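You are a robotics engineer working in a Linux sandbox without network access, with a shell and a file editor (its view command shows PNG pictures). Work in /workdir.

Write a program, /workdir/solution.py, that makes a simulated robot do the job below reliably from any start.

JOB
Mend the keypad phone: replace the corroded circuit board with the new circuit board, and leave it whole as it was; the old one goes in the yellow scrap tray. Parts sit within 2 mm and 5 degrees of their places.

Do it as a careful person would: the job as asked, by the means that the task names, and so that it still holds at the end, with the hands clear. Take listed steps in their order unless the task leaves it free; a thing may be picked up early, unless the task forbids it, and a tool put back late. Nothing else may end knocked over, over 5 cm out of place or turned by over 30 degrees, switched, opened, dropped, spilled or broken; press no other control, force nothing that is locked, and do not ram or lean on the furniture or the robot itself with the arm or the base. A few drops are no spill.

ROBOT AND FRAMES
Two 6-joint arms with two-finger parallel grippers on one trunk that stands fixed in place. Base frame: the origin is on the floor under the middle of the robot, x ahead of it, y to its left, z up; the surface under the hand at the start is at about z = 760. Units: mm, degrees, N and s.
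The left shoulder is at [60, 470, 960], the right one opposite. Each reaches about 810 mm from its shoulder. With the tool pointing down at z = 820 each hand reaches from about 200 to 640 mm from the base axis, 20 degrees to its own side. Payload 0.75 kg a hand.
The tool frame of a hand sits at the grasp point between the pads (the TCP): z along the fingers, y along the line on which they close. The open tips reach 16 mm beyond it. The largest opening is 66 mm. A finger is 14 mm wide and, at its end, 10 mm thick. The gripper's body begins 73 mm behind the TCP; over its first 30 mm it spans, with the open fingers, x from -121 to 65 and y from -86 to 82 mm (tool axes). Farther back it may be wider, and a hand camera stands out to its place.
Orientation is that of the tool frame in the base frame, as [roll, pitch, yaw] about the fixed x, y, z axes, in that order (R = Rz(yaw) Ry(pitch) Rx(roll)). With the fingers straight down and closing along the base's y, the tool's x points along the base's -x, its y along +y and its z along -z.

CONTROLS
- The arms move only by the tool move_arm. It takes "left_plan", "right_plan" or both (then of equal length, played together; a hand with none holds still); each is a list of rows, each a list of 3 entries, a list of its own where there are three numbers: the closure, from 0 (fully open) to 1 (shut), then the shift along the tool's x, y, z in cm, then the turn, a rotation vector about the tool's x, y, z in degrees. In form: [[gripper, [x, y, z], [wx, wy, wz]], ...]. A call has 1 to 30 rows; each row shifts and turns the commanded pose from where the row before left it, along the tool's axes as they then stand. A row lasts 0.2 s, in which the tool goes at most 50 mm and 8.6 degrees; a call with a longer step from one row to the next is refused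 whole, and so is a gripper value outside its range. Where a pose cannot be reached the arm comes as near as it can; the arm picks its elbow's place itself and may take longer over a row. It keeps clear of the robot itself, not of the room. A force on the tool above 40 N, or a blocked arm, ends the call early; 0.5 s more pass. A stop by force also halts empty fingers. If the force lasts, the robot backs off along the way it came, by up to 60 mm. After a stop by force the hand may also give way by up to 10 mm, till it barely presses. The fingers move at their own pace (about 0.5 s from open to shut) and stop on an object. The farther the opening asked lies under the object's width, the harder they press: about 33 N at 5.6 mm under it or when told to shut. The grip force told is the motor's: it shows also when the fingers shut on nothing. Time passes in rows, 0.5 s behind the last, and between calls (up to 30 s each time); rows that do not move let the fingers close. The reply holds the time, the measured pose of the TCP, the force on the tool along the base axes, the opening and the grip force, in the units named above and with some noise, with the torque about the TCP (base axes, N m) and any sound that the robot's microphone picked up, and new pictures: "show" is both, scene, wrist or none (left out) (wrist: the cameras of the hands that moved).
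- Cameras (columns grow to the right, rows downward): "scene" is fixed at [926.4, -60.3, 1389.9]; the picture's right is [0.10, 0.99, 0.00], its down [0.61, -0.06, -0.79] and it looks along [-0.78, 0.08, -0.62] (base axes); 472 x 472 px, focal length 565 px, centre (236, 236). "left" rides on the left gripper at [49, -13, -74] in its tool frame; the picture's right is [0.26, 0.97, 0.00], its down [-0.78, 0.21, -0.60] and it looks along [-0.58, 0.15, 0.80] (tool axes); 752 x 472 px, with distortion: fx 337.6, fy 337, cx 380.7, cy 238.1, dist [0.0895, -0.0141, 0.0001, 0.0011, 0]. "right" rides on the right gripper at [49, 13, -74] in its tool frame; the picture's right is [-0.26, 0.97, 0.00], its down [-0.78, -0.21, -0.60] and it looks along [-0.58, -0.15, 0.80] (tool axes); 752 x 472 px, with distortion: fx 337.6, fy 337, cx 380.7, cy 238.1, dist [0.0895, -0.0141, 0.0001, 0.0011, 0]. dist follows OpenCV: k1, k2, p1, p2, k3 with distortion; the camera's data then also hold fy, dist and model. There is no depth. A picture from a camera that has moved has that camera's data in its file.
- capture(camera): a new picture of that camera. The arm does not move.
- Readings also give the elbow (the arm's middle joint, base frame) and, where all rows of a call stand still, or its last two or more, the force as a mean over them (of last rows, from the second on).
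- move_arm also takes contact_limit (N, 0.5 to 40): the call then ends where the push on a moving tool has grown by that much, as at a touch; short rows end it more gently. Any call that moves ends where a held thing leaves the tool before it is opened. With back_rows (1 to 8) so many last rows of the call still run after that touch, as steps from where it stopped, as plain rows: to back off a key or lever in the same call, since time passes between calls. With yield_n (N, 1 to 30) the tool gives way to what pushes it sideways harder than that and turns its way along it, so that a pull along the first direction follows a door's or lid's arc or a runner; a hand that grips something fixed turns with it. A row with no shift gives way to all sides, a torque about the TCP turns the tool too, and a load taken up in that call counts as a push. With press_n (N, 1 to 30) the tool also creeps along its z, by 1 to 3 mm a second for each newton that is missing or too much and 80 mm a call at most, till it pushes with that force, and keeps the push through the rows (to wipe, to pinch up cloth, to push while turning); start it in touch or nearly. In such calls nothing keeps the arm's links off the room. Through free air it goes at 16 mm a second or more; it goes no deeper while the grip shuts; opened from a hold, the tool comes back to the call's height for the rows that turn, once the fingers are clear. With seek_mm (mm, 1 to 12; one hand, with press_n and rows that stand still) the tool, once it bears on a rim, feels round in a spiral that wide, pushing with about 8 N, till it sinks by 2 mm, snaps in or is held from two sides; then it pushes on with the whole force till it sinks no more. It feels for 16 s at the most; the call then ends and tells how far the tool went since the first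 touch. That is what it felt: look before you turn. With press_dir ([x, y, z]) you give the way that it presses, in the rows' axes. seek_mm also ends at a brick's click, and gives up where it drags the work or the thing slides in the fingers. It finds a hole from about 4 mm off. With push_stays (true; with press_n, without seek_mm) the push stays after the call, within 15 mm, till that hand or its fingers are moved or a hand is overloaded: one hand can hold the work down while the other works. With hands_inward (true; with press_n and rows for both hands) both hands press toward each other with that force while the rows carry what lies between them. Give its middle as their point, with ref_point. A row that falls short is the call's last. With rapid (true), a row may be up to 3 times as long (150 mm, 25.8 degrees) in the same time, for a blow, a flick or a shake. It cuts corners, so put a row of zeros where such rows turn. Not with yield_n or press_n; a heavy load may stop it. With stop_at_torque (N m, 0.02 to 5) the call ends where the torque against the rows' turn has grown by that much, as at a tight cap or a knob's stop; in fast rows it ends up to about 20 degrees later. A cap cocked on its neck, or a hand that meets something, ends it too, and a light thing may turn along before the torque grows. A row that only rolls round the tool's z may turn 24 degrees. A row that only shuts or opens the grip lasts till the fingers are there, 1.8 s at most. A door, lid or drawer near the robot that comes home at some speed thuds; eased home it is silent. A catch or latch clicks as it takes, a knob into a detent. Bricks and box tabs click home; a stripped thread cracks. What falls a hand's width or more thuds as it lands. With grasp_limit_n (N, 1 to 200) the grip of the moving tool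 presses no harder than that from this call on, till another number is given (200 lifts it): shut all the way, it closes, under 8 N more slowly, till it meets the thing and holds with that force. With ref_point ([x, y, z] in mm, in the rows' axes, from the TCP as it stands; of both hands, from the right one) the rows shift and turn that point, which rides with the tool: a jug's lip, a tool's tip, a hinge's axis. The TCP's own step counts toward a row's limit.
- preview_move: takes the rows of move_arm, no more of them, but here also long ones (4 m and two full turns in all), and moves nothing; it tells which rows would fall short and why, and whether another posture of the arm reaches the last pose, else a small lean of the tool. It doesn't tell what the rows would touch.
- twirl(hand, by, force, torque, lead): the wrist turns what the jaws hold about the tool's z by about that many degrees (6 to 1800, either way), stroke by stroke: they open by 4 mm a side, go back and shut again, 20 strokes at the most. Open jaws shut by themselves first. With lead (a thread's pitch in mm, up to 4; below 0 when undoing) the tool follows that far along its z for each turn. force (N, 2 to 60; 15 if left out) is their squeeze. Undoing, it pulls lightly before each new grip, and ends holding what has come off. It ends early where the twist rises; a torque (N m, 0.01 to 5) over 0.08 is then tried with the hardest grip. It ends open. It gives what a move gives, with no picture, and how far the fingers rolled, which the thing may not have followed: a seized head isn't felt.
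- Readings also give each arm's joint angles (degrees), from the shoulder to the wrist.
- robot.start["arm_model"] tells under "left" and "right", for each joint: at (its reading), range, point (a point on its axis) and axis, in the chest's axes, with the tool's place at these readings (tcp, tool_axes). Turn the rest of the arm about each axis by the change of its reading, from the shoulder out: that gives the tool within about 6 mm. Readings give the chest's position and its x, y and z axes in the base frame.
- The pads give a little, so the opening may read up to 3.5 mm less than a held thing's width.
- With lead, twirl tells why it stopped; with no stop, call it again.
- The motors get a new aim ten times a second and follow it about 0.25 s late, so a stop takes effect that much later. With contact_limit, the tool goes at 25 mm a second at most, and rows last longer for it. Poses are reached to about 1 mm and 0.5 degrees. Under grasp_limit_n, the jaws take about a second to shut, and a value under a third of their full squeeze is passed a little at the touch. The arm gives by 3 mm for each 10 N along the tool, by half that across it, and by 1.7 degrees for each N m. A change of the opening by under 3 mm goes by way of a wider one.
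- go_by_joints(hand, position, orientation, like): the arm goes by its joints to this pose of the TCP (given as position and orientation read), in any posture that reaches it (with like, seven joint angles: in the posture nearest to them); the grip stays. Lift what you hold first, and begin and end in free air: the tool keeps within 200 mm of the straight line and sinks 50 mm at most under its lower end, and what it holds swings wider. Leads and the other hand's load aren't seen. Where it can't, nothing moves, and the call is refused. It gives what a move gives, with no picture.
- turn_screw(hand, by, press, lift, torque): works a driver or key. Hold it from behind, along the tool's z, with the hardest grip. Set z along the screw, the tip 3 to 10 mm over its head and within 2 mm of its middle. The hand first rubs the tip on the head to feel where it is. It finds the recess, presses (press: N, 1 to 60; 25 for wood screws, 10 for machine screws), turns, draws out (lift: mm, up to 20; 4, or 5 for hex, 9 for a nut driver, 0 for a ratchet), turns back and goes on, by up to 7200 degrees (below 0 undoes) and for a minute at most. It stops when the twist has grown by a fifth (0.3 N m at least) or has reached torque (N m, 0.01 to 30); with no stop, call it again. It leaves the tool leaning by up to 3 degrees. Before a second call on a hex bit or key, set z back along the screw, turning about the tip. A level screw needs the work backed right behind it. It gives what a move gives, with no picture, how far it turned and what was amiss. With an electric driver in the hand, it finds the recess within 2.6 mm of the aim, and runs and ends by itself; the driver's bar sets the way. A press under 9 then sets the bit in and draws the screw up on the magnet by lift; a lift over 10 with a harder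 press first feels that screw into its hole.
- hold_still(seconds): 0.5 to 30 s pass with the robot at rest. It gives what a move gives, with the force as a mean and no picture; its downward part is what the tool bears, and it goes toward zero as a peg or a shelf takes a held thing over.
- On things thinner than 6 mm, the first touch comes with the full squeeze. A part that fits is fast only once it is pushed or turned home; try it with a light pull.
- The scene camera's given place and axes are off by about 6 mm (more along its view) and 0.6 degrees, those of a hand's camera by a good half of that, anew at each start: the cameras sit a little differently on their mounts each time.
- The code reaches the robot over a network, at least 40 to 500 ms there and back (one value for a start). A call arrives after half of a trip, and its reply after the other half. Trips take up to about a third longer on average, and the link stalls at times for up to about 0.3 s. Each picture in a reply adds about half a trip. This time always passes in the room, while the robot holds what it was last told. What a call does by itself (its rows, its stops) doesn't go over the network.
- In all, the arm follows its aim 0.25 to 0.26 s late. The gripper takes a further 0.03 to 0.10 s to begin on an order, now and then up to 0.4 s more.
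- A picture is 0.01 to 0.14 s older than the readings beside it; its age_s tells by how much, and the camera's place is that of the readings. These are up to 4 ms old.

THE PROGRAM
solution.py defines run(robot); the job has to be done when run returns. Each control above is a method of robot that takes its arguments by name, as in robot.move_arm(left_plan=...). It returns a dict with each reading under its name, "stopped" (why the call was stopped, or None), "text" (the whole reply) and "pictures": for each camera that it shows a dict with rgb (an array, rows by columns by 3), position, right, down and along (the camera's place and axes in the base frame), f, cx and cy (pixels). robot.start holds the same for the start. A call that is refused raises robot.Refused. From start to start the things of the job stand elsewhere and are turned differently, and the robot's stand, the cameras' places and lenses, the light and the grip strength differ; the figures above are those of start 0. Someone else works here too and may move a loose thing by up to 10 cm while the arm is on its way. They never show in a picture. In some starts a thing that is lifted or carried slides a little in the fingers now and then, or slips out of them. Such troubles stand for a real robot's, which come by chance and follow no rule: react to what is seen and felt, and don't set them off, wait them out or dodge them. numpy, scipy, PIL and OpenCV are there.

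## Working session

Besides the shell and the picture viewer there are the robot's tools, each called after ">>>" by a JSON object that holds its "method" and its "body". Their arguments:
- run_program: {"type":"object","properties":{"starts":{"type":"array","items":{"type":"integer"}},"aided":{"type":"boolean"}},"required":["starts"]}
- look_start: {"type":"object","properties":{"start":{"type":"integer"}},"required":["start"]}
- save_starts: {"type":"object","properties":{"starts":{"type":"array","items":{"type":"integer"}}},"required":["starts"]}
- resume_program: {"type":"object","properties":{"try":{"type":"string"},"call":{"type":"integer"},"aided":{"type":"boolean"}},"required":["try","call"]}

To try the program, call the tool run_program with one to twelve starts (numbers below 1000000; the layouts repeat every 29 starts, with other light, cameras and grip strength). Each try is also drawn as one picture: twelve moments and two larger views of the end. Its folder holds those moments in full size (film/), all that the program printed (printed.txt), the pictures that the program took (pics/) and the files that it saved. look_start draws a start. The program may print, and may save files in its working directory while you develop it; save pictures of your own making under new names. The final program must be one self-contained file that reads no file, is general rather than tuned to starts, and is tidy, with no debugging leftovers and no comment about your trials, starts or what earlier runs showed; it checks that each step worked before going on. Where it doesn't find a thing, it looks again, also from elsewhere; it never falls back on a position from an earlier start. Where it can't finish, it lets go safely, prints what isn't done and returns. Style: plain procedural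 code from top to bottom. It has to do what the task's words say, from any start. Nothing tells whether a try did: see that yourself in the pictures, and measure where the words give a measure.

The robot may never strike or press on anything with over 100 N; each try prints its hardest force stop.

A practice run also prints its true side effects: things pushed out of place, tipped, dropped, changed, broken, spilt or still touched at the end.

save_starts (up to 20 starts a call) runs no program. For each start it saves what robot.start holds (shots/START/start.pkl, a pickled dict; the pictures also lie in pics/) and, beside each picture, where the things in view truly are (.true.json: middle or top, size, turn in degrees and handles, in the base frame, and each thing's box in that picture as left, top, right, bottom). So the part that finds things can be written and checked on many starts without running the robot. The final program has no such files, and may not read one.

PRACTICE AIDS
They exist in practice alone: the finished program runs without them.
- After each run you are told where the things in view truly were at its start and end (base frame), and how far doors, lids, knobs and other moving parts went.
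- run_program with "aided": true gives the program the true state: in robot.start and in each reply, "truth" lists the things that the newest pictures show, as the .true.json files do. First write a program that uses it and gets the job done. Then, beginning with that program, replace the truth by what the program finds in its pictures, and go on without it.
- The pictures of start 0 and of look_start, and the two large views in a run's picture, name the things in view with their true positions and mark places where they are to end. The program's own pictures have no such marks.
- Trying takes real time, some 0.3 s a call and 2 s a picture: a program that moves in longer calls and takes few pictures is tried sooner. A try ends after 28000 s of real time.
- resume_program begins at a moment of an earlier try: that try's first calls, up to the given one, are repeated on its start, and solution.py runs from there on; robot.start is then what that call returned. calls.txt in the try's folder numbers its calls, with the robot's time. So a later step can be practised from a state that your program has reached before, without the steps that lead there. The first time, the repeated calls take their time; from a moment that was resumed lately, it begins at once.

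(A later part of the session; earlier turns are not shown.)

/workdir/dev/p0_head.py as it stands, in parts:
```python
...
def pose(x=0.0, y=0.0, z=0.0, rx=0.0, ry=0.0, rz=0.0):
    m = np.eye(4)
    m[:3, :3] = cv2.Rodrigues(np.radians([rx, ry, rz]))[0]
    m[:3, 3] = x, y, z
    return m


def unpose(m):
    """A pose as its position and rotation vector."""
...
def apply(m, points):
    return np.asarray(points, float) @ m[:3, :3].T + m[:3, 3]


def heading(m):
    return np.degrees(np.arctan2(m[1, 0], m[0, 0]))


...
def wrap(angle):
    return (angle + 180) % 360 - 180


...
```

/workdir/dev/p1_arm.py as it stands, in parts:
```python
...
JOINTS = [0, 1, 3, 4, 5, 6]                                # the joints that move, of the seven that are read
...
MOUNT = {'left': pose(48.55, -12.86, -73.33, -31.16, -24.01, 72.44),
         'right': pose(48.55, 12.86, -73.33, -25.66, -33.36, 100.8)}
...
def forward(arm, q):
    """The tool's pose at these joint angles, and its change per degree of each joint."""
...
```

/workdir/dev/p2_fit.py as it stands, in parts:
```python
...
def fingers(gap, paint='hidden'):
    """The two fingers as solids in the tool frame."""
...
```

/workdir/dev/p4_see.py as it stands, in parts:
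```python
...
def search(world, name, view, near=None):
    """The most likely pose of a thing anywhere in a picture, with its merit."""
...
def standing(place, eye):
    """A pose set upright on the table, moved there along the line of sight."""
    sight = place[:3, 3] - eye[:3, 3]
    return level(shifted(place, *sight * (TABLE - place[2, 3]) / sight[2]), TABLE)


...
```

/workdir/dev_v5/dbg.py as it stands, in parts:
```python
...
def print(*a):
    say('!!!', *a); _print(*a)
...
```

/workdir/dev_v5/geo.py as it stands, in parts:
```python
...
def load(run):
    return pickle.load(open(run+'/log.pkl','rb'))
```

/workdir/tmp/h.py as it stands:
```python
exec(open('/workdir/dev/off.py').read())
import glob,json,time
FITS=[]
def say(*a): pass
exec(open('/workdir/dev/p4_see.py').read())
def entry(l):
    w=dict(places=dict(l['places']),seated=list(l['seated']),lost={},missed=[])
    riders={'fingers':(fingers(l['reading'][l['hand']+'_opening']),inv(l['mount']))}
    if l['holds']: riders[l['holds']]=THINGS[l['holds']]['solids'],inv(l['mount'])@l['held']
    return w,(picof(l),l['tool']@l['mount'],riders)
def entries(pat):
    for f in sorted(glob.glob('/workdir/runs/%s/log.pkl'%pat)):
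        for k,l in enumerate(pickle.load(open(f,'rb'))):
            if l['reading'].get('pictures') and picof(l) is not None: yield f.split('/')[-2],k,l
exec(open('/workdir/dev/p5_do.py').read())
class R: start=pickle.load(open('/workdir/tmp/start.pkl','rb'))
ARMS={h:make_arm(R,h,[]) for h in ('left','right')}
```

>>> {"method": "run_program", "body": {"starts": [85,86,87,88,89,90,91,92,93,94,95,96]}}

```text
start 85: the program ran to its end; ended at 694 s after 206 calls; force stops 0; side effects: none; picture: runs/040_start85/film.png
truly, at the start (base frame, mm): new circuit board middle [449.0, 185.0, 769.0], turned 140.0 degrees; inner frame middle [350.0, 0.0, 792.0], turned -90.0 degrees; blue back cover middle [350.0, 0.0, 798.0], turned -90.0 degrees; yellow scrap tray top [350.0, -165.0, 764.0], turned -90.0 degrees; yellow scrap tray middle [350.0, -165.0, 771.0], turned -90.0 degrees; board rest middle [426.0, 130.0, 765.0], turned -114.0 degrees; keypad phone holder middle [350.0, 0.0, 774.0], turned -90.0 degrees; charging plug middle [423.0, -330.0, 763.0], turned -90.0 degrees; spare battery middle [565.0, -125.0, 763.0], turned -90.0 degrees; spare battery middle [565.0, -190.0, 763.0], turned -90.0 degrees; phone with a flat battery middle [550.0, -260.0, 764.0], turned 90.0 degrees; spare battery middle [565.0, -60.0, 763.0], turned -90.0 degrees; charging cable middle [391.0, -413.0, 763.0]
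truly, at the end (base frame, mm): inner frame middle [350.0, 1.0, 792.0], turned -90.0 degrees; blue back cover middle [350.0, 1.0, 798.0], turned -90.0 degrees; corroded circuit board middle [351.0, -164.0, 767.0], turned -90.0 degrees; yellow scrap tray top [350.0, -165.0, 764.0], turned -90.0 degrees; charging plug middle [423.0, -330.0, 763.0], turned -90.0 degrees; charging cable middle [391.0, -413.0, 763.0]; yellow scrap tray middle [350.0, -165.0, 771.0], turned -90.0 degrees; board rest middle [426.0, 129.0, 765.0], turned -114.0 degrees; phone with a flat battery middle [550.0, -260.0, 764.0], turned 90.0 degrees; bench charger middle [490.0, -560.0, 777.0], turned -90.0 degrees; spare battery middle [565.0, -190.0, 763.0], turned -90.0 degrees; keypad phone holder middle [350.0, 1.0, 774.0], turned -90.0 degrees; warming plate key middle [610.0, -490.0, 788.0], slid to -0.0 (shut 0.0, open 2.0); spare battery middle [565.0, -125.0, 763.0], turned -90.0 degrees
truly, parts that move: warming plate key slides from 0 (shut) to 2 (open) mm: -0 at the start, -0 to -0 on the way, -0 at the end; long tweezers leg turns from 0 (shut) to 3 (open) degrees: -0 at the start, -0 to -0 on the way, -0 at the end; short tweezers leg turns from 0 (shut) to 3 (open) degrees: -0 at the start, -0 to -0 on the way, -0 at the end
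the frame is not where it was
the left hand was stopped: stopped in row 8 (left hand): the held thing left the tool; the commanded pose is now the measured one
the left hand was stopped: stopped in row 7 (left hand): the held thing left the tool; the commanded pose is now the measured one
the left hand was stopped: stopped in row 8 (left hand): the held thing left the tool; the commanded pose is now the measured one
the left hand was stopped: stopped in row 8 (left hand): the held thing left the tool; the commanded pose is now the measured one
The phone is mended and the old board is in the tray.

start 86: the program ran to its end; ended at 544 s after 172 calls; force stops 0; side effects: none; picture: runs/040_start86/film.png
truly, at the start (base frame, mm): new circuit board middle [333.0, 112.0, 772.0], turned -141.0 degrees; inner frame middle [350.0, -50.0, 792.0], turned -90.0 degrees; blue back cover middle [350.0, -50.0, 798.0], turned -90.0 degrees; yellow scrap tray top [350.0, -215.0, 764.0], turned -90.0 degrees; board rest middle [291.0, 95.0, 765.0], turned -59.0 degrees; yellow scrap tray middle [350.0, -215.0, 771.0], turned -90.0 degrees; keypad phone holder middle [350.0, -50.0, 774.0], turned -90.0 degrees; charging plug middle [423.0, -380.0, 763.0], turned -90.0 degrees; phone with a flat battery middle [550.0, -310.0, 764.0], turned 90.0 degrees; charging cable middle [391.0, -463.0, 763.0]; spare battery middle [565.0, -240.0, 763.0], turned -90.0 degrees; spare battery middle [565.0, -175.0, 763.0], turned -90.0 degrees
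truly, at the end (base frame, mm): new circuit board middle [350.0, -50.0, 789.0], turned -90.0 degrees; inner frame middle [350.0, -50.0, 792.0], turned -90.0 degrees; blue back cover middle [350.0, -50.0, 798.0], turned -90.0 degrees; corroded circuit board middle [350.0, -213.0, 767.0], turned -90.0 degrees; yellow scrap tray top [349.0, -216.0, 764.0], turned -90.0 degrees; yellow scrap tray middle [349.0, -216.0, 771.0], turned -90.0 degrees; charging plug middle [423.0, -380.0, 763.0], turned -90.0 degrees; charging cable middle [391.0, -463.0, 763.0]; board rest middle [290.0, 94.0, 765.0], turned -59.0 degrees; phone with a flat battery middle [550.0, -310.0, 764.0], turned 90.0 degrees; keypad phone holder middle [350.0, -50.0, 774.0], turned -90.0 degrees; spare battery middle [565.0, -240.0, 763.0], turned -90.0 degrees; spare battery middle [565.0, -175.0, 763.0], turned -90.0 degrees; bench charger middle [490.0, -610.0, 777.0], turned -90.0 degrees; warming plate key middle [610.0, -540.0, 788.0], slid to -0.0 (shut 0.0, open 2.0)
truly, parts that move: warming plate key slides from 0 (shut) to 2 (open) mm: -0 at the start, -0 to -0 on the way, -0 at the end
The phone is mended and the old board is in the tray.

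start 87: the program ran to its end; ended at 574 s after 173 calls; force stops 0; side effects: none; picture: runs/040_start87/film.png
truly, at the start (base frame, mm): new circuit board middle [463.0, 187.0, 765.0], turned 151.0 degrees; inner frame middle [350.0, -50.0, 792.0], turned -90.0 degrees; blue back cover middle [350.0, -50.0, 798.0], turned -90.0 degrees; yellow scrap tray top [350.0, -215.0, 764.0], turned -90.0 degrees; board rest middle [431.0, 101.0, 765.0], turned -63.0 degrees; keypad phone holder middle [350.0, -50.0, 774.0], turned -90.0 degrees; yellow scrap tray middle [350.0, -215.0, 771.0], turned -90.0 degrees; charging plug middle [423.0, -380.0, 763.0], turned -90.0 degrees; phone with a flat battery middle [550.0, -310.0, 764.0], turned 90.0 degrees; spare battery middle [565.0, -240.0, 763.0], turned -90.0 degrees; spare battery middle [565.0, -175.0, 763.0], turned -90.0 degrees; charging cable middle [391.0, -463.0, 763.0]; spare battery middle [565.0, -110.0, 763.0], turned -90.0 degrees; screen warming plate middle [680.0, -470.0, 797.0], turned -90.0 degrees
truly, at the end (base frame, mm): new circuit board middle [350.0, -50.0, 789.0], turned -90.0 degrees; inner frame middle [350.0, -50.0, 792.0], turned -90.0 degrees; blue back cover middle [350.0, -50.0, 798.0], turned -90.0 degrees; corroded circuit board middle [348.0, -214.0, 767.0], turned -90.0 degrees; yellow scrap tray top [348.0, -213.0, 764.0], turned -90.0 degrees; yellow scrap tray middle [348.0, -213.0, 771.0], turned -90.0 degrees; charging plug middle [423.0, -380.0, 763.0], turned -90.0 degrees; charging cable middle [391.0, -463.0, 763.0]; phone with a flat battery middle [550.0, -310.0, 764.0], turned 90.0 degrees; board rest middle [431.0, 101.0, 765.0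], turned -63.0 degrees; keypad phone holder middle [350.0, -50.0, 774.0], turned -90.0 degrees; spare battery middle [565.0, -240.0, 763.0], turned -90.0 degrees; spare battery middle [565.0, -175.0, 763.0], turned -90.0 degrees; bench charger middle [490.0, -610.0, 777.0], turned -90.0 degrees; spare battery middle [565.0, -110.0, 763.0], turned -90.0 degrees; warming plate key middle [610.0, -540.0, 788.0], slid to -0.0 (shut 0.0, open 2.0)
truly, parts that move: warming plate key slides from 0 (shut) to 2 (open) mm: -0 at the start, -0 to -0 on the way, -0 at the end
the right hand was stopped: stopped in row 6 (right hand): the held thing left the tool; the commanded pose is now the measured one
The phone is mended and the old board is in the tray.

start 88: the program ran to its end; ended at 560 s after 189 calls; force stops 0; side effects: none; picture: runs/040_start88/film.png
truly, at the start (base frame, mm): new circuit board middle [396.0, 181.0, 769.0], turned -37.0 degrees; inner frame middle [350.0, 50.0, 792.0], turned -90.0 degrees; blue back cover middle [350.0, 50.0, 798.0], turned -90.0 degrees; yellow scrap tray top [350.0, -115.0, 764.0], turned -90.0 degrees; yellow scrap tray middle [350.0, -115.0, 771.0], turned -90.0 degrees; board rest middle [327.0, 171.0, 765.0], turned -79.0 degrees; keypad phone holder middle [350.0, 50.0, 774.0], turned -90.0 degrees; charging plug middle [423.0, -280.0, 763.0], turned -90.0 degrees; spare battery middle [565.0, -140.0, 763.0], turned -90.0 degrees; phone with a flat battery middle [550.0, -210.0, 764.0], turned 90.0 degrees; spare battery middle [565.0, -75.0, 763.0], turned -90.0 degrees; charging cable middle [391.0, -363.0, 763.0]; spare battery middle [565.0, -10.0, 763.0], turned -90.0 degrees
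truly, at the end (base frame, mm): inner frame middle [350.0, 49.0, 792.0], turned -90.0 degrees; blue back cover middle [350.0, 49.0, 798.0], turned -90.0 degrees; corroded circuit board middle [349.0, -113.0, 767.0], turned -90.0 degrees; yellow scrap tray top [350.0, -115.0, 764.0], turned -90.0 degrees; charging cable middle [391.0, -363.0, 763.0]; charging plug middle [423.0, -280.0, 763.0], turned -90.0 degrees; board rest middle [326.0, 174.0, 765.0], turned -77.0 degrees; yellow scrap tray middle [350.0, -115.0, 771.0], turned -90.0 degrees; bench charger middle [490.0, -510.0, 777.0], turned -90.0 degrees; keypad phone holder middle [350.0, 49.0, 774.0], turned -90.0 degrees; phone with a flat battery middle [550.0, -210.0, 764.0], turned 90.0 degrees; warming plate key middle [610.0, -440.0, 788.0], slid to -0.0 (shut 0.0, open 2.0)
truly, parts that move: warming plate key slides from 0 (shut) to 2 (open) mm: -0 at the start, -0 to -0 on the way, -0 at the end
the left hand was stopped: stopped in row 4 (left hand): the held thing left the tool; the commanded pose is now the measured one
the cover is not where it was
The phone is mended and the old board is in the tray.

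start 89: the program ran to its end; ended at 373 s after 108 calls; force stops 0; side effects: none; picture: runs/040_start89/film.png
truly, at the start (base frame, mm): new circuit board middle [318.0, 139.0, 763.0], turned -88.0 degrees; inner frame middle [350.0, 50.0, 792.0], turned -90.0 degrees; blue back cover middle [350.0, 50.0, 798.0], turned -90.0 degrees; yellow scrap tray top [350.0, -115.0, 764.0], turned -90.0 degrees; board rest middle [350.0, 195.0, 765.0], turned -90.0 degrees; yellow scrap tray middle [350.0, -115.0, 771.0], turned -90.0 degrees; keypad phone holder middle [350.0, 50.0, 774.0], turned -90.0 degrees; charging plug middle [423.0, -280.0, 763.0], turned -90.0 degrees; charging cable middle [391.0, -363.0, 763.0]; phone with a flat battery middle [550.0, -210.0, 764.0], turned 90.0 degrees; spare battery middle [565.0, -140.0, 763.0], turned -90.0 degrees; spare battery middle [565.0, -75.0, 763.0], turned -90.0 degrees; spare battery middle [565.0, -10.0, 763.0], turned -90.0 degrees
truly, at the end (base frame, mm): new circuit board middle [318.0, 139.0, 763.0], turned -88.0 degrees; keypad phone battery middle [407.0, 321.0, 764.0], turned -82.0 degrees; inner frame middle [517.0, 356.0, 765.0], turned -82.0 degrees; blue back cover middle [478.0, 257.0, 765.0], turned -67.0 degrees; corroded circuit board middle [227.0, -26.0, 763.0], turned -172.0 degrees; yellow scrap tray top [350.0, -115.0, 764.0], turned -90.0 degrees; charging cable middle [391.0, -363.0, 763.0]; charging plug middle [423.0, -280.0, 763.0], turned -90.0 degrees; board rest middle [350.0, 195.0, 765.0], turned -90.0 degrees; yellow scrap tray middle [350.0, -115.0, 771.0], turned -90.0 degrees; bench charger middle [490.0, -510.0, 777.0], turned -90.0 degrees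; keypad phone holder middle [350.0, 50.0, 774.0], turned -90.0 degrees; phone with a flat battery middle [550.0, -210.0, 764.0], turned 90.0 degrees; warming plate key middle [610.0, -440.0, 788.0], slid to -0.0 (shut 0.0, open 2.0); screen warming plate middle [680.0, -370.0, 797.0], turned -90.0 degrees
truly, parts that move: warming plate key slides from 0 (shut) to 2 (open) mm: -0 at the start, -0 to -0 on the way, -0 at the end
the cover has slipped
the view of the holder does not agree with the arm
the view of the holder does not agree with the arm
the view of the holder does not agree with the arm
the view of the holder does not agree with the arm
the view of the holder does not agree with the arm
the view of the holder does not agree with the arm
the view of the holder does not agree with the arm
the view of the holder does not agree with the arm
the view of the holder does not agree with the arm
the view of the holder does not agree with the arm
the view of the holder does not agree with the arm
the view of the holder does not agree with the arm
the view of the holder does not agree with the arm
the old board could not be moved to its place
Not done: put the old board in the tray; fit the new board and close the phone

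start 90: the program ran to its end; ended at 605 s after 193 calls; force stops 0; side effects: none; picture: runs/040_start90/film.png
truly, at the start (base frame, mm): new circuit board middle [366.0, 192.0, 772.0], turned 136.0 degrees; inner frame middle [350.0, 50.0, 792.0], turned -90.0 degrees; blue back cover middle [350.0, 50.0, 798.0], turned -90.0 degrees; yellow scrap tray top [350.0, -115.0, 764.0], turned -90.0 degrees; yellow scrap tray middle [350.0, -115.0, 771.0], turned -90.0 degrees; keypad phone holder middle [350.0, 50.0, 774.0], turned -90.0 degrees; board rest middle [409.0, 217.0, 765.0], turned -92.0 degrees; charging plug middle [423.0, -280.0, 763.0], turned -90.0 degrees; spare battery middle [565.0, -75.0, 763.0], turned -90.0 degrees; spare battery middle [565.0, -140.0, 763.0], turned -90.0 degrees; spare battery middle [565.0, -10.0, 763.0], turned -90.0 degrees; phone with a flat battery middle [550.0, -210.0, 764.0], turned 90.0 degrees; charging cable middle [391.0, -363.0, 763.0]
truly, at the end (base frame, mm): inner frame middle [350.0, 49.0, 792.0], turned -90.0 degrees; blue back cover middle [350.0, 49.0, 798.0], turned -90.0 degrees; corroded circuit board middle [350.0, -114.0, 767.0], turned -89.0 degrees; yellow scrap tray top [350.0, -115.0, 764.0], turned -90.0 degrees; charging cable middle [391.0, -363.0, 763.0]; charging plug middle [423.0, -280.0, 763.0], turned -90.0 degrees; board rest middle [409.0, 217.0, 765.0], turned -92.0 degrees; yellow scrap tray middle [350.0, -115.0, 771.0], turned -90.0 degrees; bench charger middle [490.0, -510.0, 777.0], turned -90.0 degrees; phone with a flat battery middle [550.0, -210.0, 764.0], turned 90.0 degrees; keypad phone holder middle [350.0, 49.0, 774.0], turned -90.0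 degrees; warming plate key middle [610.0, -440.0, 788.0], slid to -0.0 (shut 0.0, open 2.0); spare battery middle [565.0, -140.0, 763.0], turned -90.0 degrees; screen warming plate middle [680.0, -370.0, 797.0], turned -90.0 degrees
truly, parts that move: warming plate key slides from 0 (shut) to 2 (open) mm: -0 at the start, -0 to -0 on the way, -0 at the end
the left hand was stopped: stopped in row 13 (left hand): the held thing left the tool; the commanded pose is now the measured one
the left hand was stopped: stopped in row 6 (left hand): the held thing left the tool; the commanded pose is now the measured one
The phone is mended and the old board is in the tray.

start 91: the program ran to its end; ended at 667 s after 212 calls; force stops 0; side effects: none; picture: runs/040_start91/film.png
truly, at the start (base frame, mm): new circuit board middle [444.0, 224.0, 769.0], turned -42.0 degrees; inner frame middle [350.0, 50.0, 792.0], turned -90.0 degrees; blue back cover middle [350.0, 50.0, 798.0], turned -90.0 degrees; yellow scrap tray top [350.0, -115.0, 764.0], turned -90.0 degrees; yellow scrap tray middle [350.0, -115.0, 771.0], turned -90.0 degrees; keypad phone holder middle [350.0, 50.0, 774.0], turned -90.0 degrees; charging plug middle [423.0, -280.0, 763.0], turned -90.0 degrees; spare battery middle [565.0, -75.0, 763.0], turned -90.0 degrees; spare battery middle [565.0, -140.0, 763.0], turned -90.0 degrees; spare battery middle [565.0, -10.0, 763.0], turned -90.0 degrees; phone with a flat battery middle [550.0, -210.0, 764.0], turned 90.0 degrees; board rest middle [443.0, 170.0, 765.0], turned -110.0 degrees; charging cable middle [391.0, -363.0, 763.0]
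truly, at the end (base frame, mm): inner frame middle [350.0, 50.0, 792.0], turned -90.0 degrees; blue back cover middle [350.0, 50.0, 798.0], turned -90.0 degrees; corroded circuit board middle [351.0, -115.0, 767.0], turned -90.0 degrees; yellow scrap tray top [350.0, -115.0, 764.0], turned -90.0 degrees; charging cable middle [391.0, -363.0, 763.0]; charging plug middle [423.0, -280.0, 763.0], turned -90.0 degrees; yellow scrap tray middle [350.0, -115.0, 771.0], turned -90.0 degrees; board rest middle [432.0, 146.0, 765.0], turned -108.0 degrees; bench charger middle [490.0, -510.0, 777.0], turned -90.0 degrees; keypad phone holder middle [350.0, 50.0, 774.0], turned -90.0 degrees; phone with a flat battery middle [550.0, -210.0, 764.0], turned 90.0 degrees; warming plate key middle [610.0, -440.0, 788.0], slid to -0.0 (shut 0.0, open 2.0); spare battery middle [565.0, -140.0, 763.0], turned -90.0 degrees; screen warming plate middle [680.0, -370.0, 797.0], turned -90.0 degrees
truly, parts that move: warming plate key slides from 0 (shut) to 2 (open) mm: -0 at the start, -0 to -0 on the way, -0 at the end; short tweezers leg turns from 0 (shut) to 3 (open) degrees: -0 at the start, -0 to -0 on the way, -0 at the end
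the tray is not where it was
the tray is not where it was
The phone is mended and the old board is in the tray.

start 92: the program ran to its end; ended at 569 s after 179 calls; force stops 0; side effects: none; picture: runs/040_start92/film.png
truly, at the start (base frame, mm): new circuit board middle [472.0, 174.0, 768.0], turned 139.0 degrees; inner frame middle [450.0, -50.0, 792.0], turned -90.0 degrees; blue back cover middle [450.0, -50.0, 798.0], turned -90.0 degrees; yellow scrap tray top [450.0, -215.0, 764.0], turned -90.0 degrees; board rest middle [425.0, 102.0, 765.0], turned -73.0 degrees; yellow scrap tray middle [450.0, -215.0, 771.0], turned -90.0 degrees; keypad phone holder middle [450.0, -50.0, 774.0], turned -90.0 degrees; charging plug middle [523.0, -380.0, 763.0], turned -90.0 degrees; charging cable middle [491.0, -463.0, 763.0]; phone with a flat battery middle [650.0, -310.0, 764.0], turned 90.0 degrees; spare battery middle [665.0, -240.0, 763.0], turned -90.0 degrees; spare battery middle [665.0, -175.0, 763.0], turned -90.0 degrees; spare battery middle [665.0, -110.0, 763.0], turned -90.0 degrees
truly, at the end (base frame, mm): new circuit board middle [450.0, -50.0, 789.0], turned -90.0 degrees; inner frame middle [450.0, -50.0, 792.0], turned -90.0 degrees; blue back cover middle [450.0, -50.0, 798.0], turned -90.0 degrees; corroded circuit board middle [450.0, -211.0, 767.0], turned -89.0 degrees; yellow scrap tray top [450.0, -210.0, 764.0], turned -90.0 degrees; yellow scrap tray middle [450.0, -210.0, 771.0], turned -90.0 degrees; charging plug middle [523.0, -380.0, 763.0], turned -90.0 degrees; charging cable middle [491.0, -463.0, 763.0]; board rest middle [425.0, 102.0, 765.0], turned -73.0 degrees; keypad phone holder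 middle [450.0, -50.0, 774.0], turned -90.0 degrees; phone with a flat battery middle [650.0, -310.0, 764.0], turned 90.0 degrees
truly, parts that move: warming plate key slides from 0 (shut) to 2 (open) mm: -0 at the start, -0 to -0 on the way, -0 at the end
the right hand was stopped: stopped in row 4 (right hand): the held thing left the tool; the commanded pose is now the measured one
The phone is mended and the old board is in the tray.

start 93: the program ran to its end; ended at 619 s after 195 calls; force stops 0; side effects: none; picture: runs/040_start93/film.png
truly, at the start (base frame, mm): new circuit board middle [532.0, 204.0, 763.0], turned -91.0 degrees; inner frame middle [450.0, -50.0, 792.0], turned -90.0 degrees; blue back cover middle [450.0, -50.0, 798.0], turned -90.0 degrees; yellow scrap tray top [450.0, -215.0, 764.0], turned -90.0 degrees; board rest middle [450.0, 95.0, 765.0], turned -90.0 degrees; keypad phone holder middle [450.0, -50.0, 774.0], turned -90.0 degrees; yellow scrap tray middle [450.0, -215.0, 771.0], turned -90.0 degrees; charging plug middle [523.0, -380.0, 763.0], turned -90.0 degrees
truly, at the end (base frame, mm): new circuit board middle [449.0, -51.0, 789.0], turned -90.0 degrees; inner frame middle [450.0, -51.0, 792.0], turned -90.0 degrees; blue back cover middle [450.0, -51.0, 798.0], turned -90.0 degrees; corroded circuit board middle [450.0, -214.0, 767.0], turned -90.0 degrees; yellow scrap tray top [450.0, -215.0, 764.0], turned -90.0 degrees; yellow scrap tray middle [450.0, -215.0, 771.0], turned -90.0 degrees; charging plug middle [523.0, -380.0, 763.0], turned -90.0 degrees; charging cable middle [491.0, -463.0, 763.0]; board rest middle [450.0, 95.0, 765.0], turned -90.0 degrees; keypad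 phone holder middle [450.0, -51.0, 774.0], turned -90.0 degrees; phone with a flat battery middle [650.0, -310.0, 764.0], turned 90.0 degrees
truly, parts that move: warming plate key slides from 0 (shut) to 2 (open) mm: -0 at the start, -0 to -0 on the way, -0 at the end
the fingers missed the new board
The phone is mended and the old board is in the tray.

start 94: the program ran to its end; ended at 646 s after 196 calls; force stops 0; side effects: none; picture: runs/040_start94/film.png
truly, at the start (base frame, mm): new circuit board middle [344.0, 179.0, 765.0], turned 91.0 degrees; inner frame middle [350.0, 50.0, 792.0], turned -90.0 degrees; blue back cover middle [350.0, 50.0, 798.0], turned -90.0 degrees; yellow scrap tray top [350.0, -115.0, 764.0], turned -90.0 degrees; keypad phone holder middle [350.0, 50.0, 774.0], turned -90.0 degrees; yellow scrap tray middle [350.0, -115.0, 771.0], turned -90.0 degrees; board rest middle [436.0, 218.0, 765.0], turned -98.0 degrees; charging plug middle [423.0, -280.0, 763.0], turned -90.0 degrees; charging cable middle [391.0, -363.0, 763.0]; spare battery middle [565.0, -75.0, 763.0], turned -90.0 degrees; spare battery middle [565.0, -140.0, 763.0], turned -90.0 degrees; phone with a flat battery middle [550.0, -210.0, 764.0], turned 90.0 degrees; spare battery middle [565.0, -10.0, 763.0], turned -90.0 degrees
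truly, at the end (base frame, mm): inner frame middle [350.0, 51.0, 792.0], turned -90.0 degrees; blue back cover middle [350.0, 51.0, 798.0], turned -90.0 degrees; corroded circuit board middle [351.0, -113.0, 767.0], turned -90.0 degrees; yellow scrap tray top [350.0, -115.0, 764.0], turned -90.0 degrees; charging cable middle [391.0, -363.0, 763.0]; board rest middle [436.0, 218.0, 765.0], turned -98.0 degrees; yellow scrap tray middle [350.0, -115.0, 771.0], turned -90.0 degrees; bench charger middle [490.0, -510.0, 777.0], turned -90.0 degrees; keypad phone holder middle [350.0, 51.0, 774.0], turned -90.0 degrees; warming plate key middle [610.0, -440.0, 788.0], slid to -0.0 (shut 0.0, open 2.0); spare battery middle [565.0, -140.0, 763.0], turned -90.0 degrees
truly, parts that move: warming plate key slides from 0 (shut) to 2 (open) mm: -0 at the start, -0 to -0 on the way, -0 at the end; short tweezers leg turns from 0 (shut) to 3 (open) degrees: -0 at the start, -0 to -0 on the way, -0 at the end
the left hand was stopped: stopped in row 9 (left hand): the held thing left the tool; the commanded pose is now the measured one
the left hand was stopped: stopped in row 6 (left hand): the held thing left the tool; the commanded pose is now the measured one
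The phone is mended and the old board is in the tray.

start 95: the program ran to its end; ended at 706 s after 214 calls; force stops 0; side effects: none; picture: runs/040_start95/film.png
truly, at the start (base frame, mm): new circuit board middle [358.0, 191.0, 770.0], turned 53.0 degrees; inner frame middle [350.0, 50.0, 792.0], turned -90.0 degrees; blue back cover middle [350.0, 50.0, 798.0], turned -90.0 degrees; yellow scrap tray top [350.0, -115.0, 764.0], turned -90.0 degrees; yellow scrap tray middle [350.0, -115.0, 771.0], turned -90.0 degrees; board rest middle [424.0, 179.0, 765.0], turned -65.0 degrees; charging plug middle [423.0, -280.0, 763.0], turned -90.0 degrees; keypad phone holder middle [350.0, 50.0, 774.0], turned -90.0 degrees; spare battery middle [565.0, -140.0, 763.0], turned -90.0 degrees; phone with a flat battery middle [550.0, -210.0, 764.0], turned 90.0 degrees; spare battery middle [565.0, -75.0, 763.0], turned -90.0 degrees; spare battery middle [565.0, -10.0, 763.0], turned -90.0 degrees; charging cable middle [391.0, -363.0, 763.0]; screen warming plate middle [680.0, -370.0, 797.0], turned -90.0 degrees; warming plate key middle [610.0, -440.0, 788.0], slid to -0.0 (shut 0.0, open 2.0); rubber band middle [734.0, 244.0, 761.0]
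truly, at the end (base frame, mm): inner frame middle [350.0, 49.0, 792.0], turned -90.0 degrees; blue back cover middle [350.0, 49.0, 798.0], turned -90.0 degrees; corroded circuit board middle [351.0, -115.0, 766.0], turned -90.0 degrees; yellow scrap tray top [350.0, -116.0, 764.0], turned -90.0 degrees; charging cable middle [391.0, -363.0, 763.0]; charging plug middle [423.0, -280.0, 763.0], turned -90.0 degrees; board rest middle [424.0, 179.0, 765.0], turned -65.0 degrees; yellow scrap tray middle [350.0, -116.0, 771.0], turned -90.0 degrees; bench charger middle [490.0, -510.0, 777.0], turned -90.0 degrees; keypad phone holder middle [350.0, 49.0, 774.0], turned -90.0 degrees; phone with a flat battery middle [550.0, -210.0, 764.0], turned 90.0 degrees; warming plate key middle [610.0, -440.0, 788.0], slid to -0.0 (shut 0.0, open 2.0); spare battery middle [565.0, -140.0, 763.0], turned -90.0 degrees
truly, parts that move: warming plate key slides from 0 (shut) to 2 (open) mm: -0 at the start, -0 to -0 on the way, -0 at the end; short tweezers leg turns from 0 (shut) to 3 (open) degrees: -0 at the start, -0 to -0 on the way, -0 at the end; long tweezers leg turns from 0 (shut) to 3 (open) degrees: -0 at the start, -0 to -0 on the way, -0 at the end
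the left hand was stopped: stopped in row 7 (left hand): the held thing left the tool; the commanded pose is now the measured one
the left hand was stopped: stopped in row 6 (left hand): the held thing left the tool; the commanded pose is now the measured one
The phone is mended and the old board is in the tray.

start 96: the program ran to its end; ended at 578 s after 184 calls; force stops 0; side effects: none; picture: runs/040_start96/film.png
truly, at the start (base frame, mm): new circuit board middle [375.0, 188.0, 763.0], turned 92.0 degrees; inner frame middle [450.0, -50.0, 792.0], turned -90.0 degrees; blue back cover middle [450.0, -50.0, 798.0], turned -90.0 degrees; yellow scrap tray top [450.0, -215.0, 764.0], turned -90.0 degrees; yellow scrap tray middle [450.0, -215.0, 771.0], turned -90.0 degrees; keypad phone holder middle [450.0, -50.0, 774.0], turned -90.0 degrees; board rest middle [450.0, 95.0, 765.0], turned -90.0 degrees; charging plug middle [523.0, -380.0, 763.0], turned -90.0 degrees; charging cable middle [491.0, -463.0, 763.0]; spare battery middle [665.0, -175.0, 763.0], turned -90.0 degrees; spare battery middle [665.0, -240.0, 763.0], turned -90.0 degrees; phone with a flat battery middle [650.0, -310.0, 764.0], turned 90.0 degrees; spare battery middle [665.0, -110.0, 763.0], turned -90.0 degrees
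truly, at the end (base frame, mm): new circuit board middle [450.0, -50.0, 789.0], turned -90.0 degrees; inner frame middle [450.0, -49.0, 792.0], turned -90.0 degrees; blue back cover middle [450.0, -49.0, 798.0], turned -90.0 degrees; corroded circuit board middle [453.0, -217.0, 766.0], turned -90.0 degrees; yellow scrap tray top [450.0, -218.0, 764.0], turned -90.0 degrees; yellow scrap tray middle [450.0, -218.0, 771.0], turned -90.0 degrees; charging plug middle [523.0, -380.0, 763.0], turned -90.0 degrees; charging cable middle [491.0, -463.0, 763.0]; board rest middle [450.0, 95.0, 765.0], turned -90.0 degrees; keypad phone holder middle [450.0, -49.0, 774.0], turned -90.0 degrees; phone with a flat battery middle [650.0, -310.0, 764.0], turned 90.0 degrees
truly, parts that move: warming plate key slides from 0 (shut) to 2 (open) mm: -0 at the start, -0 to -0 on the way, -0 at the end
The phone is mended and the old board is in the tray.
```

View /workdir/runs/040_start89/film.png

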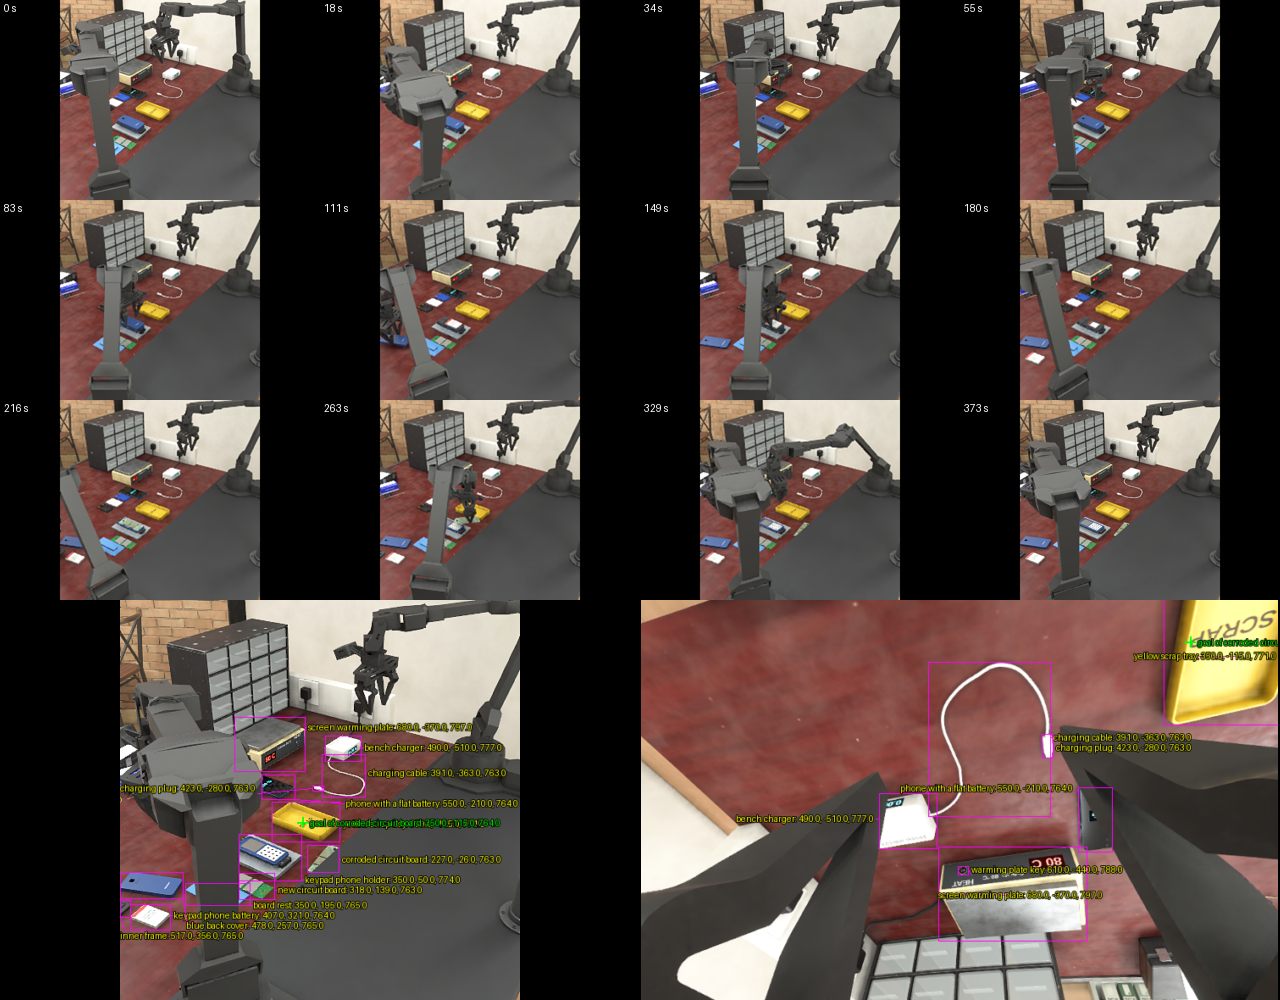

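```bash
cd /workdir; ls runs/040_start89/pics | grep png | tr '\n' ' '; tail -32 runs/040_start89/calls.txt | tr '\n' ';'
```

```text
000_left.png 000_right.png 000_scene.png 002_left.png 004_left.png 005_left.png 008_right.png 009_right.png 010_right.png 012_scene.png 013_left.png 015_scene.png 016_scene.png 017_left.png 019_left.png 020_left.png 022_scene.png 023_left.png 025_left.png 027_left.png 028_left.png 030_left.png 032_left.png 034_left.png 035_left.png 037_left.png 038_left.png 039_left.png 046_left.png 047_left.png 049_left.png 051_left.png 052_left.png 055_left.png 056_left.png 057_left.png 059_left.png 060_left.png 065_left.png 066_left.png 068_left.png 069_left.png 071_left.png 072_left.png 074_left.png 075_left.png 077_left.png 078_left.png 079_left.png 080_left.png 085_left.png 086_left.png 088_left.png 089_left.png 090_left.png 092_left.png 093_left.png 095_left.png 096_left.png 097_left.png 099_left.png 103_left.png 106_right.png 109_right.png 111_right.png 113_right.png 116_right.png 118_right.png 120_right.png 123_right.png 125_right.png 127_right.png 129_right.png 132_right.png 134_right.png 77 275.8 s move_arm;78 277.2 s move_arm;79 283.4 s move_arm;80 287.2 s move_arm;81 293.0 s move_arm;82 294.6 s move_arm;83 299.3 s move_arm;84 300.8 s move_arm;85 304.8 s move_arm;86 306.3 s move_arm;87 311.5 s move_arm;88 313.0 s move_arm;89 317.1 s move_arm;90 318.6 s move_arm;91 322.4 s move_arm;92 323.9 s move_arm;93 328.6 s move_arm;94 330.2 s move_arm;95 334.1 s move_arm;96 335.6 s move_arm;97 339.8 s move_arm;98 341.3 s move_arm;99 345.5 s move_arm;100 347.0 s move_arm;101 351.0 s move_arm;102 352.5 s move_arm;103 357.2 s move_arm;104 358.8 s move_arm;105 364.2 s move_arm;106 365.6 s move_arm;107 367.9 s move_arm;108 372.6 s move_arm;
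```

```bash
cd /workdir; python - <<'E'
import cv2,numpy as np,json
ims=[cv2.imread('runs/040_start89/pics/%s.png'%k) for k in ('106_right','109_right','134_right','012_scene')]
ims[3]=cv2.copyMakeBorder(ims[3],0,0,0,752-472,cv2.BORDER_CONSTANT)
cv2.imwrite('tmp/a.png',np.vstack([np.hstack(ims[:2]),np.hstack(ims[2:])]))
for k in ('106_right','109_right','134_right','012_scene','017_left','020_left'): print(k,open('runs/040_start89/pics/%s.json'%k).read()[:330].replace('\n',''))
E
```

```text
106_right {"position": [300.7, -17.9, 999.7], "right": [-0.7197, 0.6942, 0.0114], "down": [0.5429, 0.5525, 0.6325], "along": [0.4327, 0.4614, -0.7746], "f": 337.6, "cx": 380.7, "cy": 238.1, "fy": 337.0, "dist": [0.0895, -0.0141, 0.0001, 0.0011, 0], "model": "radial", "age_s": 0.048}
109_right {"position": [300.2, -16.8, 990.4], "right": [-0.7194, 0.6945, 0.0089], "down": [0.5413, 0.5526, 0.6337], "along": [0.4352, 0.4606, -0.7735], "f": 337.6, "cx": 380.7, "cy": 238.1, "fy": 337.0, "dist": [0.0895, -0.0141, 0.0001, 0.0011, 0], "model": "radial", "age_s": 0.033}
134_right {"position": [297.9, -16.3, 1000.0], "right": [-0.7217, 0.692, 0.0152], "down": [0.5393, 0.5484, 0.639], "along": [0.4339, 0.4694, -0.769], "f": 337.6, "cx": 380.7, "cy": 238.1, "fy": 337.0, "dist": [0.0895, -0.0141, 0.0001, 0.0011, 0], "model": "radial", "age_s": 0.028}
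012_scene {"position": [-316.4, 800.7, 1508.0], "right": [-0.8306, -0.5569, 0.0], "down": [-0.2864, 0.4271, -0.8577], "along": [0.4776, -0.7124, -0.5142], "f": 648.4, "cx": 236.0, "cy": 236.0, "age_s": 0.057}
017_left {"position": [297.3, 131.1, 1005.7], "right": [0.6224, 0.7827, 0.0006], "down": [0.6226, -0.4956, 0.6056], "along": [0.4744, -0.3765, -0.7958], "f": 337.6, "cx": 380.7, "cy": 238.1, "fy": 337.0, "dist": [0.0895, -0.0141, 0.0001, 0.0011, 0], "model": "radial", "age_s": 0.031}
020_left {"position": [234.7, 195.9, 1082.0], "right": [0.6196, 0.7818, 0.0709], "down": [0.6108, -0.5368, 0.5821], "along": [0.4931, -0.3173, -0.81], "f": 337.6, "cx": 380.7, "cy": 238.1, "fy": 337.0, "dist": [0.0895, -0.0141, 0.0001, 0.0011, 0], "model": "radial", "age_s": 0.019}
```

View /workdir/tmp/a.png

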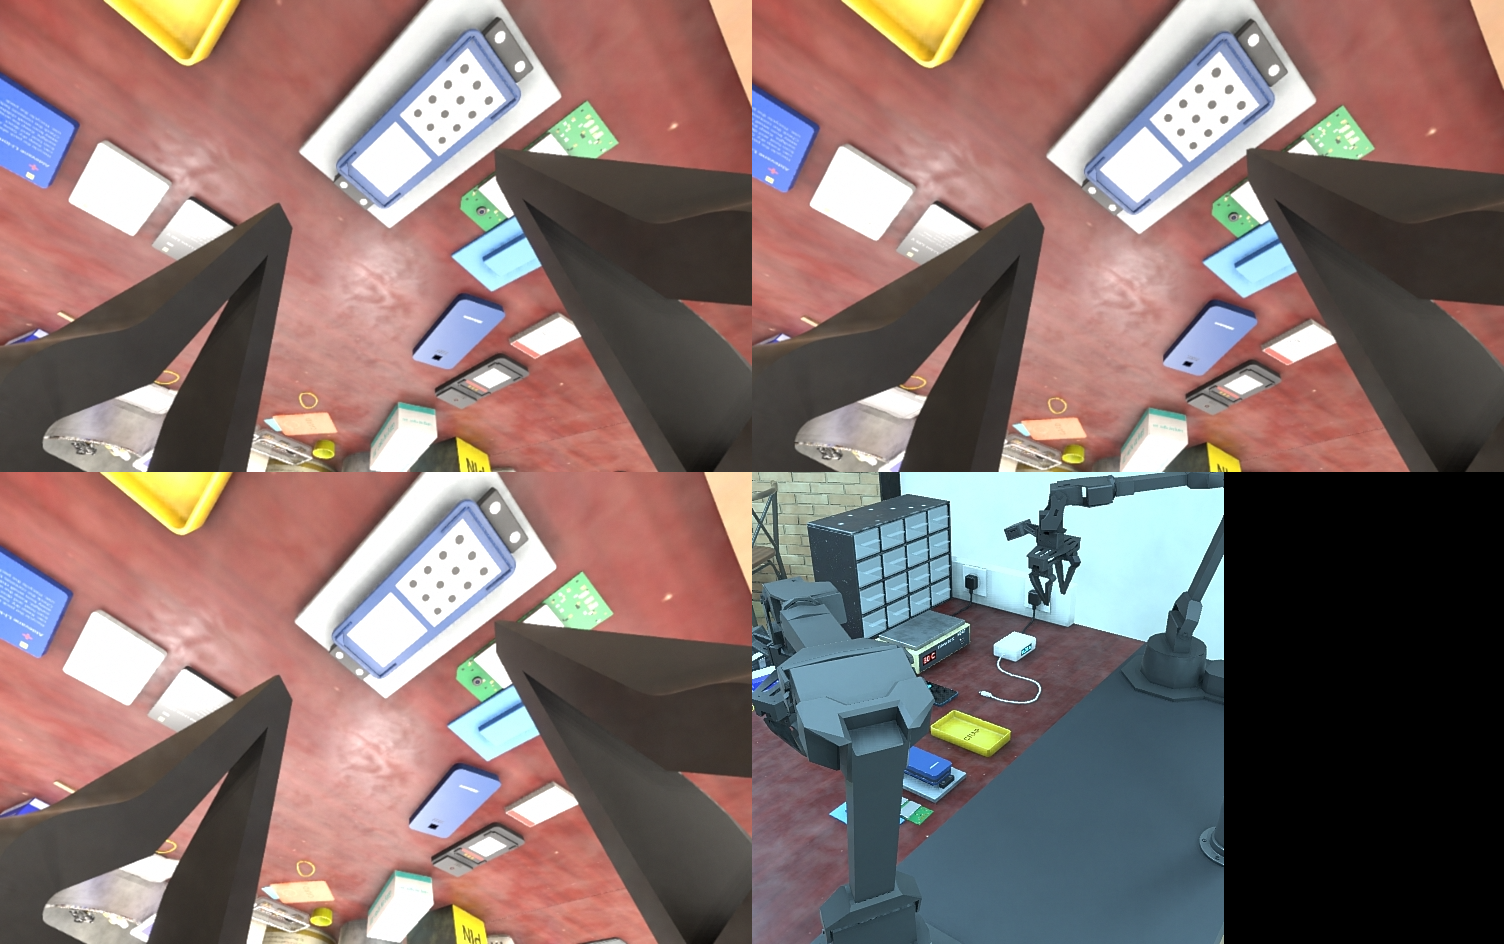

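```bash
cd /workdir; cat > tmp/q4.py <<'E'
exec(open('/workdir/tmp/h.py').read())
def loadpic(p):
    d=json.load(open(p+'.json')); d['rgb']=cv2.imread(p+'.png')[:,:,::-1].copy()
    u,_,vt=np.linalg.svd(np.c_[d['right'],d['down'],d['along']]); eye=pose(*d['position']); eye[:3,:3]=u@vt
    return d,eye
w=dict(places={},seated=['old board','frame','battery','cover'],lost={},missed=[])
for k,seated in (('012_scene',1),('013_left',1),('017_left',1),('106_right',0)):
    pic,eye=loadpic('runs/040_start89/pics/'+k)
    if not seated: w['seated']=[]
    b=search(w,'holder',(pic,eye,{} if 'scene' in k else {'fingers':(fingers(66),inv(MOUNT[k[4:]]))}))
    print(k,'%.2f'%b['merit'],unpose(b['place']),unpose(standing(b['place'],eye)))
print(ARMS['left']['points'], ARMS['left']['tool'][:3,3])
rows=[]
for f in sorted(glob.glob('/workdir/runs/03[7-9]*/log.pkl')):
    L=pickle.load(open(f,'rb')); seen=set(); out=''
    for l in L:
        if l['tag']=='adjust' and l['hand'] not in seen:
            seen.add(l['hand']); a=ARMS[l['hand']]; q=np.array(l['reading'][l['hand']+'_joint angles'])[JOINTS]
            sh=apply(forward(a,q+l['offset'])[0],[0,0,-200])-apply(forward(a,q)[0],[0,0,-200])
            h=l['places']['holder']; e=h[:2,3]-np.round(h[:2,3]/[100,50]-[.5,0])*[100,50]-[50,0]
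            out+=' | %s shift-err %s max %.0f'%(l['hand'][0],(sh-np.r_[e,0]).round(0),np.abs(l['offset']).max())
    print(f.split('/')[-2],e.round(0),'%.0f'%wrap(2*(heading(h)+90))," ",out)
E
python tmp/q4.py
```

```text
012_scene 0.79 [ 343.77   50.24  761.76    0.66   -0.51 -179.8 ] [ 345.33   48.48  760.      0.      0.   -179.8 ]
013_left 1.21 [363.19  64.73 749.51   3.95  -1.35  -7.9 ] [360.47  66.67 760.     0.     0.    -7.94]
017_left 1.17 [360.12  62.95 748.71   4.01  -1.25  -8.64] [357.36  65.94 760.     0.     0.    -8.67]
106_right 1.09 [341.05  66.59 761.81   3.1    1.8    1.13] [341.35  67.24 760.     0.     0.     1.18]
[[  59.29  470.59  911.8 ]
 [  59.29  470.59  959.9 ]
 [ 164.67  328.27 1209.3 ]
 [ 283.73  167.54 1206.7 ]
 [ 343.32   87.23 1205.4 ]
 [ 342.52   88.53 1100.6 ]] [ 341.82   89.63 1005.7 ]
037_start45 [-1. 10.] 180    | l shift-err [-14. -15.  -4.] max 6 | r shift-err [ 8.  0. -1.] max 9
037_start52 [-15.   5.] 179    | r shift-err [-0.  4. -2.] max 2 | l shift-err [-2.  2.  0.] max 9
037_start53 [-3.  1.] -180    | l shift-err [ 4.  1. -0.] max 2 | r shift-err [ 9. -4.  1.] max 2
037_start54 [-46.  -4.] -180    | l shift-err [50.  2.  2.] max 2 | r shift-err [47.  3. -3.] max 2
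037_start55 [-12.   4.] -179    | l shift-err [-2.  1. -2.] max 4 | r shift-err [3. 4. 0.] max 2
037_start56 [-10. -13.] -180    | l shift-err [ 6.  3. -1.] max 3 | r shift-err [-3.  4. -1.] max 5
037_start57 [ 0. -7.] 179    | l shift-err [2. 4. 3.] max 3 | r shift-err [ 3.  1. -1.] max 3
037_start58 [-5. -8.] 180    | r shift-err [-0.  0. -2.] max 3 | l shift-err [2. 4. 2.] max 3
037_start59 [6. 2.] -179    | l shift-err [-19. -12.  -4.] max 6 | r shift-err [-1. -2. -0.] max 3
037_start60 [ 4. -7.] -179    | l shift-err [-4.  8.  2.] max 8 | r shift-err [-1.  8. -1.] max 3
038_start61 [ 8. -7.] -179    | l shift-err [-19.  -8.   2.] max 3 | r shift-err [ 13. -12.   4.] max 4
038_start62 [-8. -2.] -180    | l shift-err [-3.  2. -1.] max 2 | r shift-err [-6.  5. -4.] max 3
038_start63 [-6. -6.] -180    | r shift-err [-5.  3. -1.] max 4 | l shift-err [ 2. -3. -1.] max 3
038_start64 [-14.   7.] -180    | r shift-err [-1. -4.  1.] max 3 | l shift-err [14. 10. -1.] max 8
038_start65 [ 0. -6.] 179    | l shift-err [-9. -5. -1.] max 3 | r shift-err [-2.  6.  1.] max 1
038_start66 [-20.   5.] 178    | l shift-err [ 1. -1.  1.] max 4 | r shift-err [-10.   1.  -1.] max 5
038_start67 [-11.   3.] -179    | r shift-err [ 10. -10.   3.] max 4 | l shift-err [ 3. -1.  1.] max 3
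038_start68 [1. 1.] -179    | l shift-err [-2.  3. -0.] max 2 | r shift-err [2. 7. 1.] max 7
038_start69 [ 9. -0.] -180    | l shift-err [-3.  7.  0.] max 3 | r shift-err [-14.   2.  -1.] max 4
038_start70 [6. 5.] 179    | l shift-err [-3. -1.  1.] max 2 | r shift-err [ 3. -9.  3.] max 3
038_start71 [-2.  8.] -180    | l shift-err [3. 2. 1.] max 3 | r shift-err [-16.   7.  -2.] max 3
038_start72 [-3.  0.] 180    | r shift-err [-3.  8. -2.] max 4 | l shift-err [-5. -5. -1.] max 2
039_start73 [-46.   9.] 180    | l shift-err [37. -9. -1.] max 3 | r shift-err [43. -2.  3.] max 4
039_start74 [6. 2.] 179    | l shift-err [-18. -17.  -4.] max 6 | r shift-err [ 6. -0. -0.] max 6
039_start75 [-9. -2.] 179    | l shift-err [-17.  -3.  -1.] max 6 | r shift-err [-16.  12.  -2.] max 4
039_start76 [  7. -11.] -180    | r shift-err [ 23. -12.   2.] max 5 | l shift-err [6. 4. 1.] max 4
039_start77 [ 2. -1.] -179    | l shift-err [-6. -3. -2.] max 1 | r shift-err [  7. -13.  -0.] max 4
039_start78 [4. 3.] 179    | l shift-err [ 1. -4. -1.] max 2 | r shift-err [-11.  -0.  -1.] max 3
039_start79 [ 2. 12.] 179    | r shift-err [-2. -4. -0.] max 5 | l shift-err [10.  7. -2.] max 5
039_start80 [-3. -8.] 179    | l shift-err [15.  5.  2.] max 7 | r shift-err [-2.  1. -0.] max 3
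039_start81 [4. 2.] -180    | r shift-err [-1.  1. -1.] max 2 | l shift-err [-3. -1. -1.] max 6
039_start82 [ -4. -14.] 176    | l shift-err [ 7.  2. -1.] max 4 | r shift-err [ 5. -4. -0.] max 7
039_start83 [47. -2.] -179    | l shift-err [-51.   3.   0.] max 1 | r shift-err [-49.   5.  -3.] max 2
039_start84 [6. 4.] 179    | l shift-err [-0.  2. -1.] max 2 | r shift-err [ 4.  1. -1.] max 4
```

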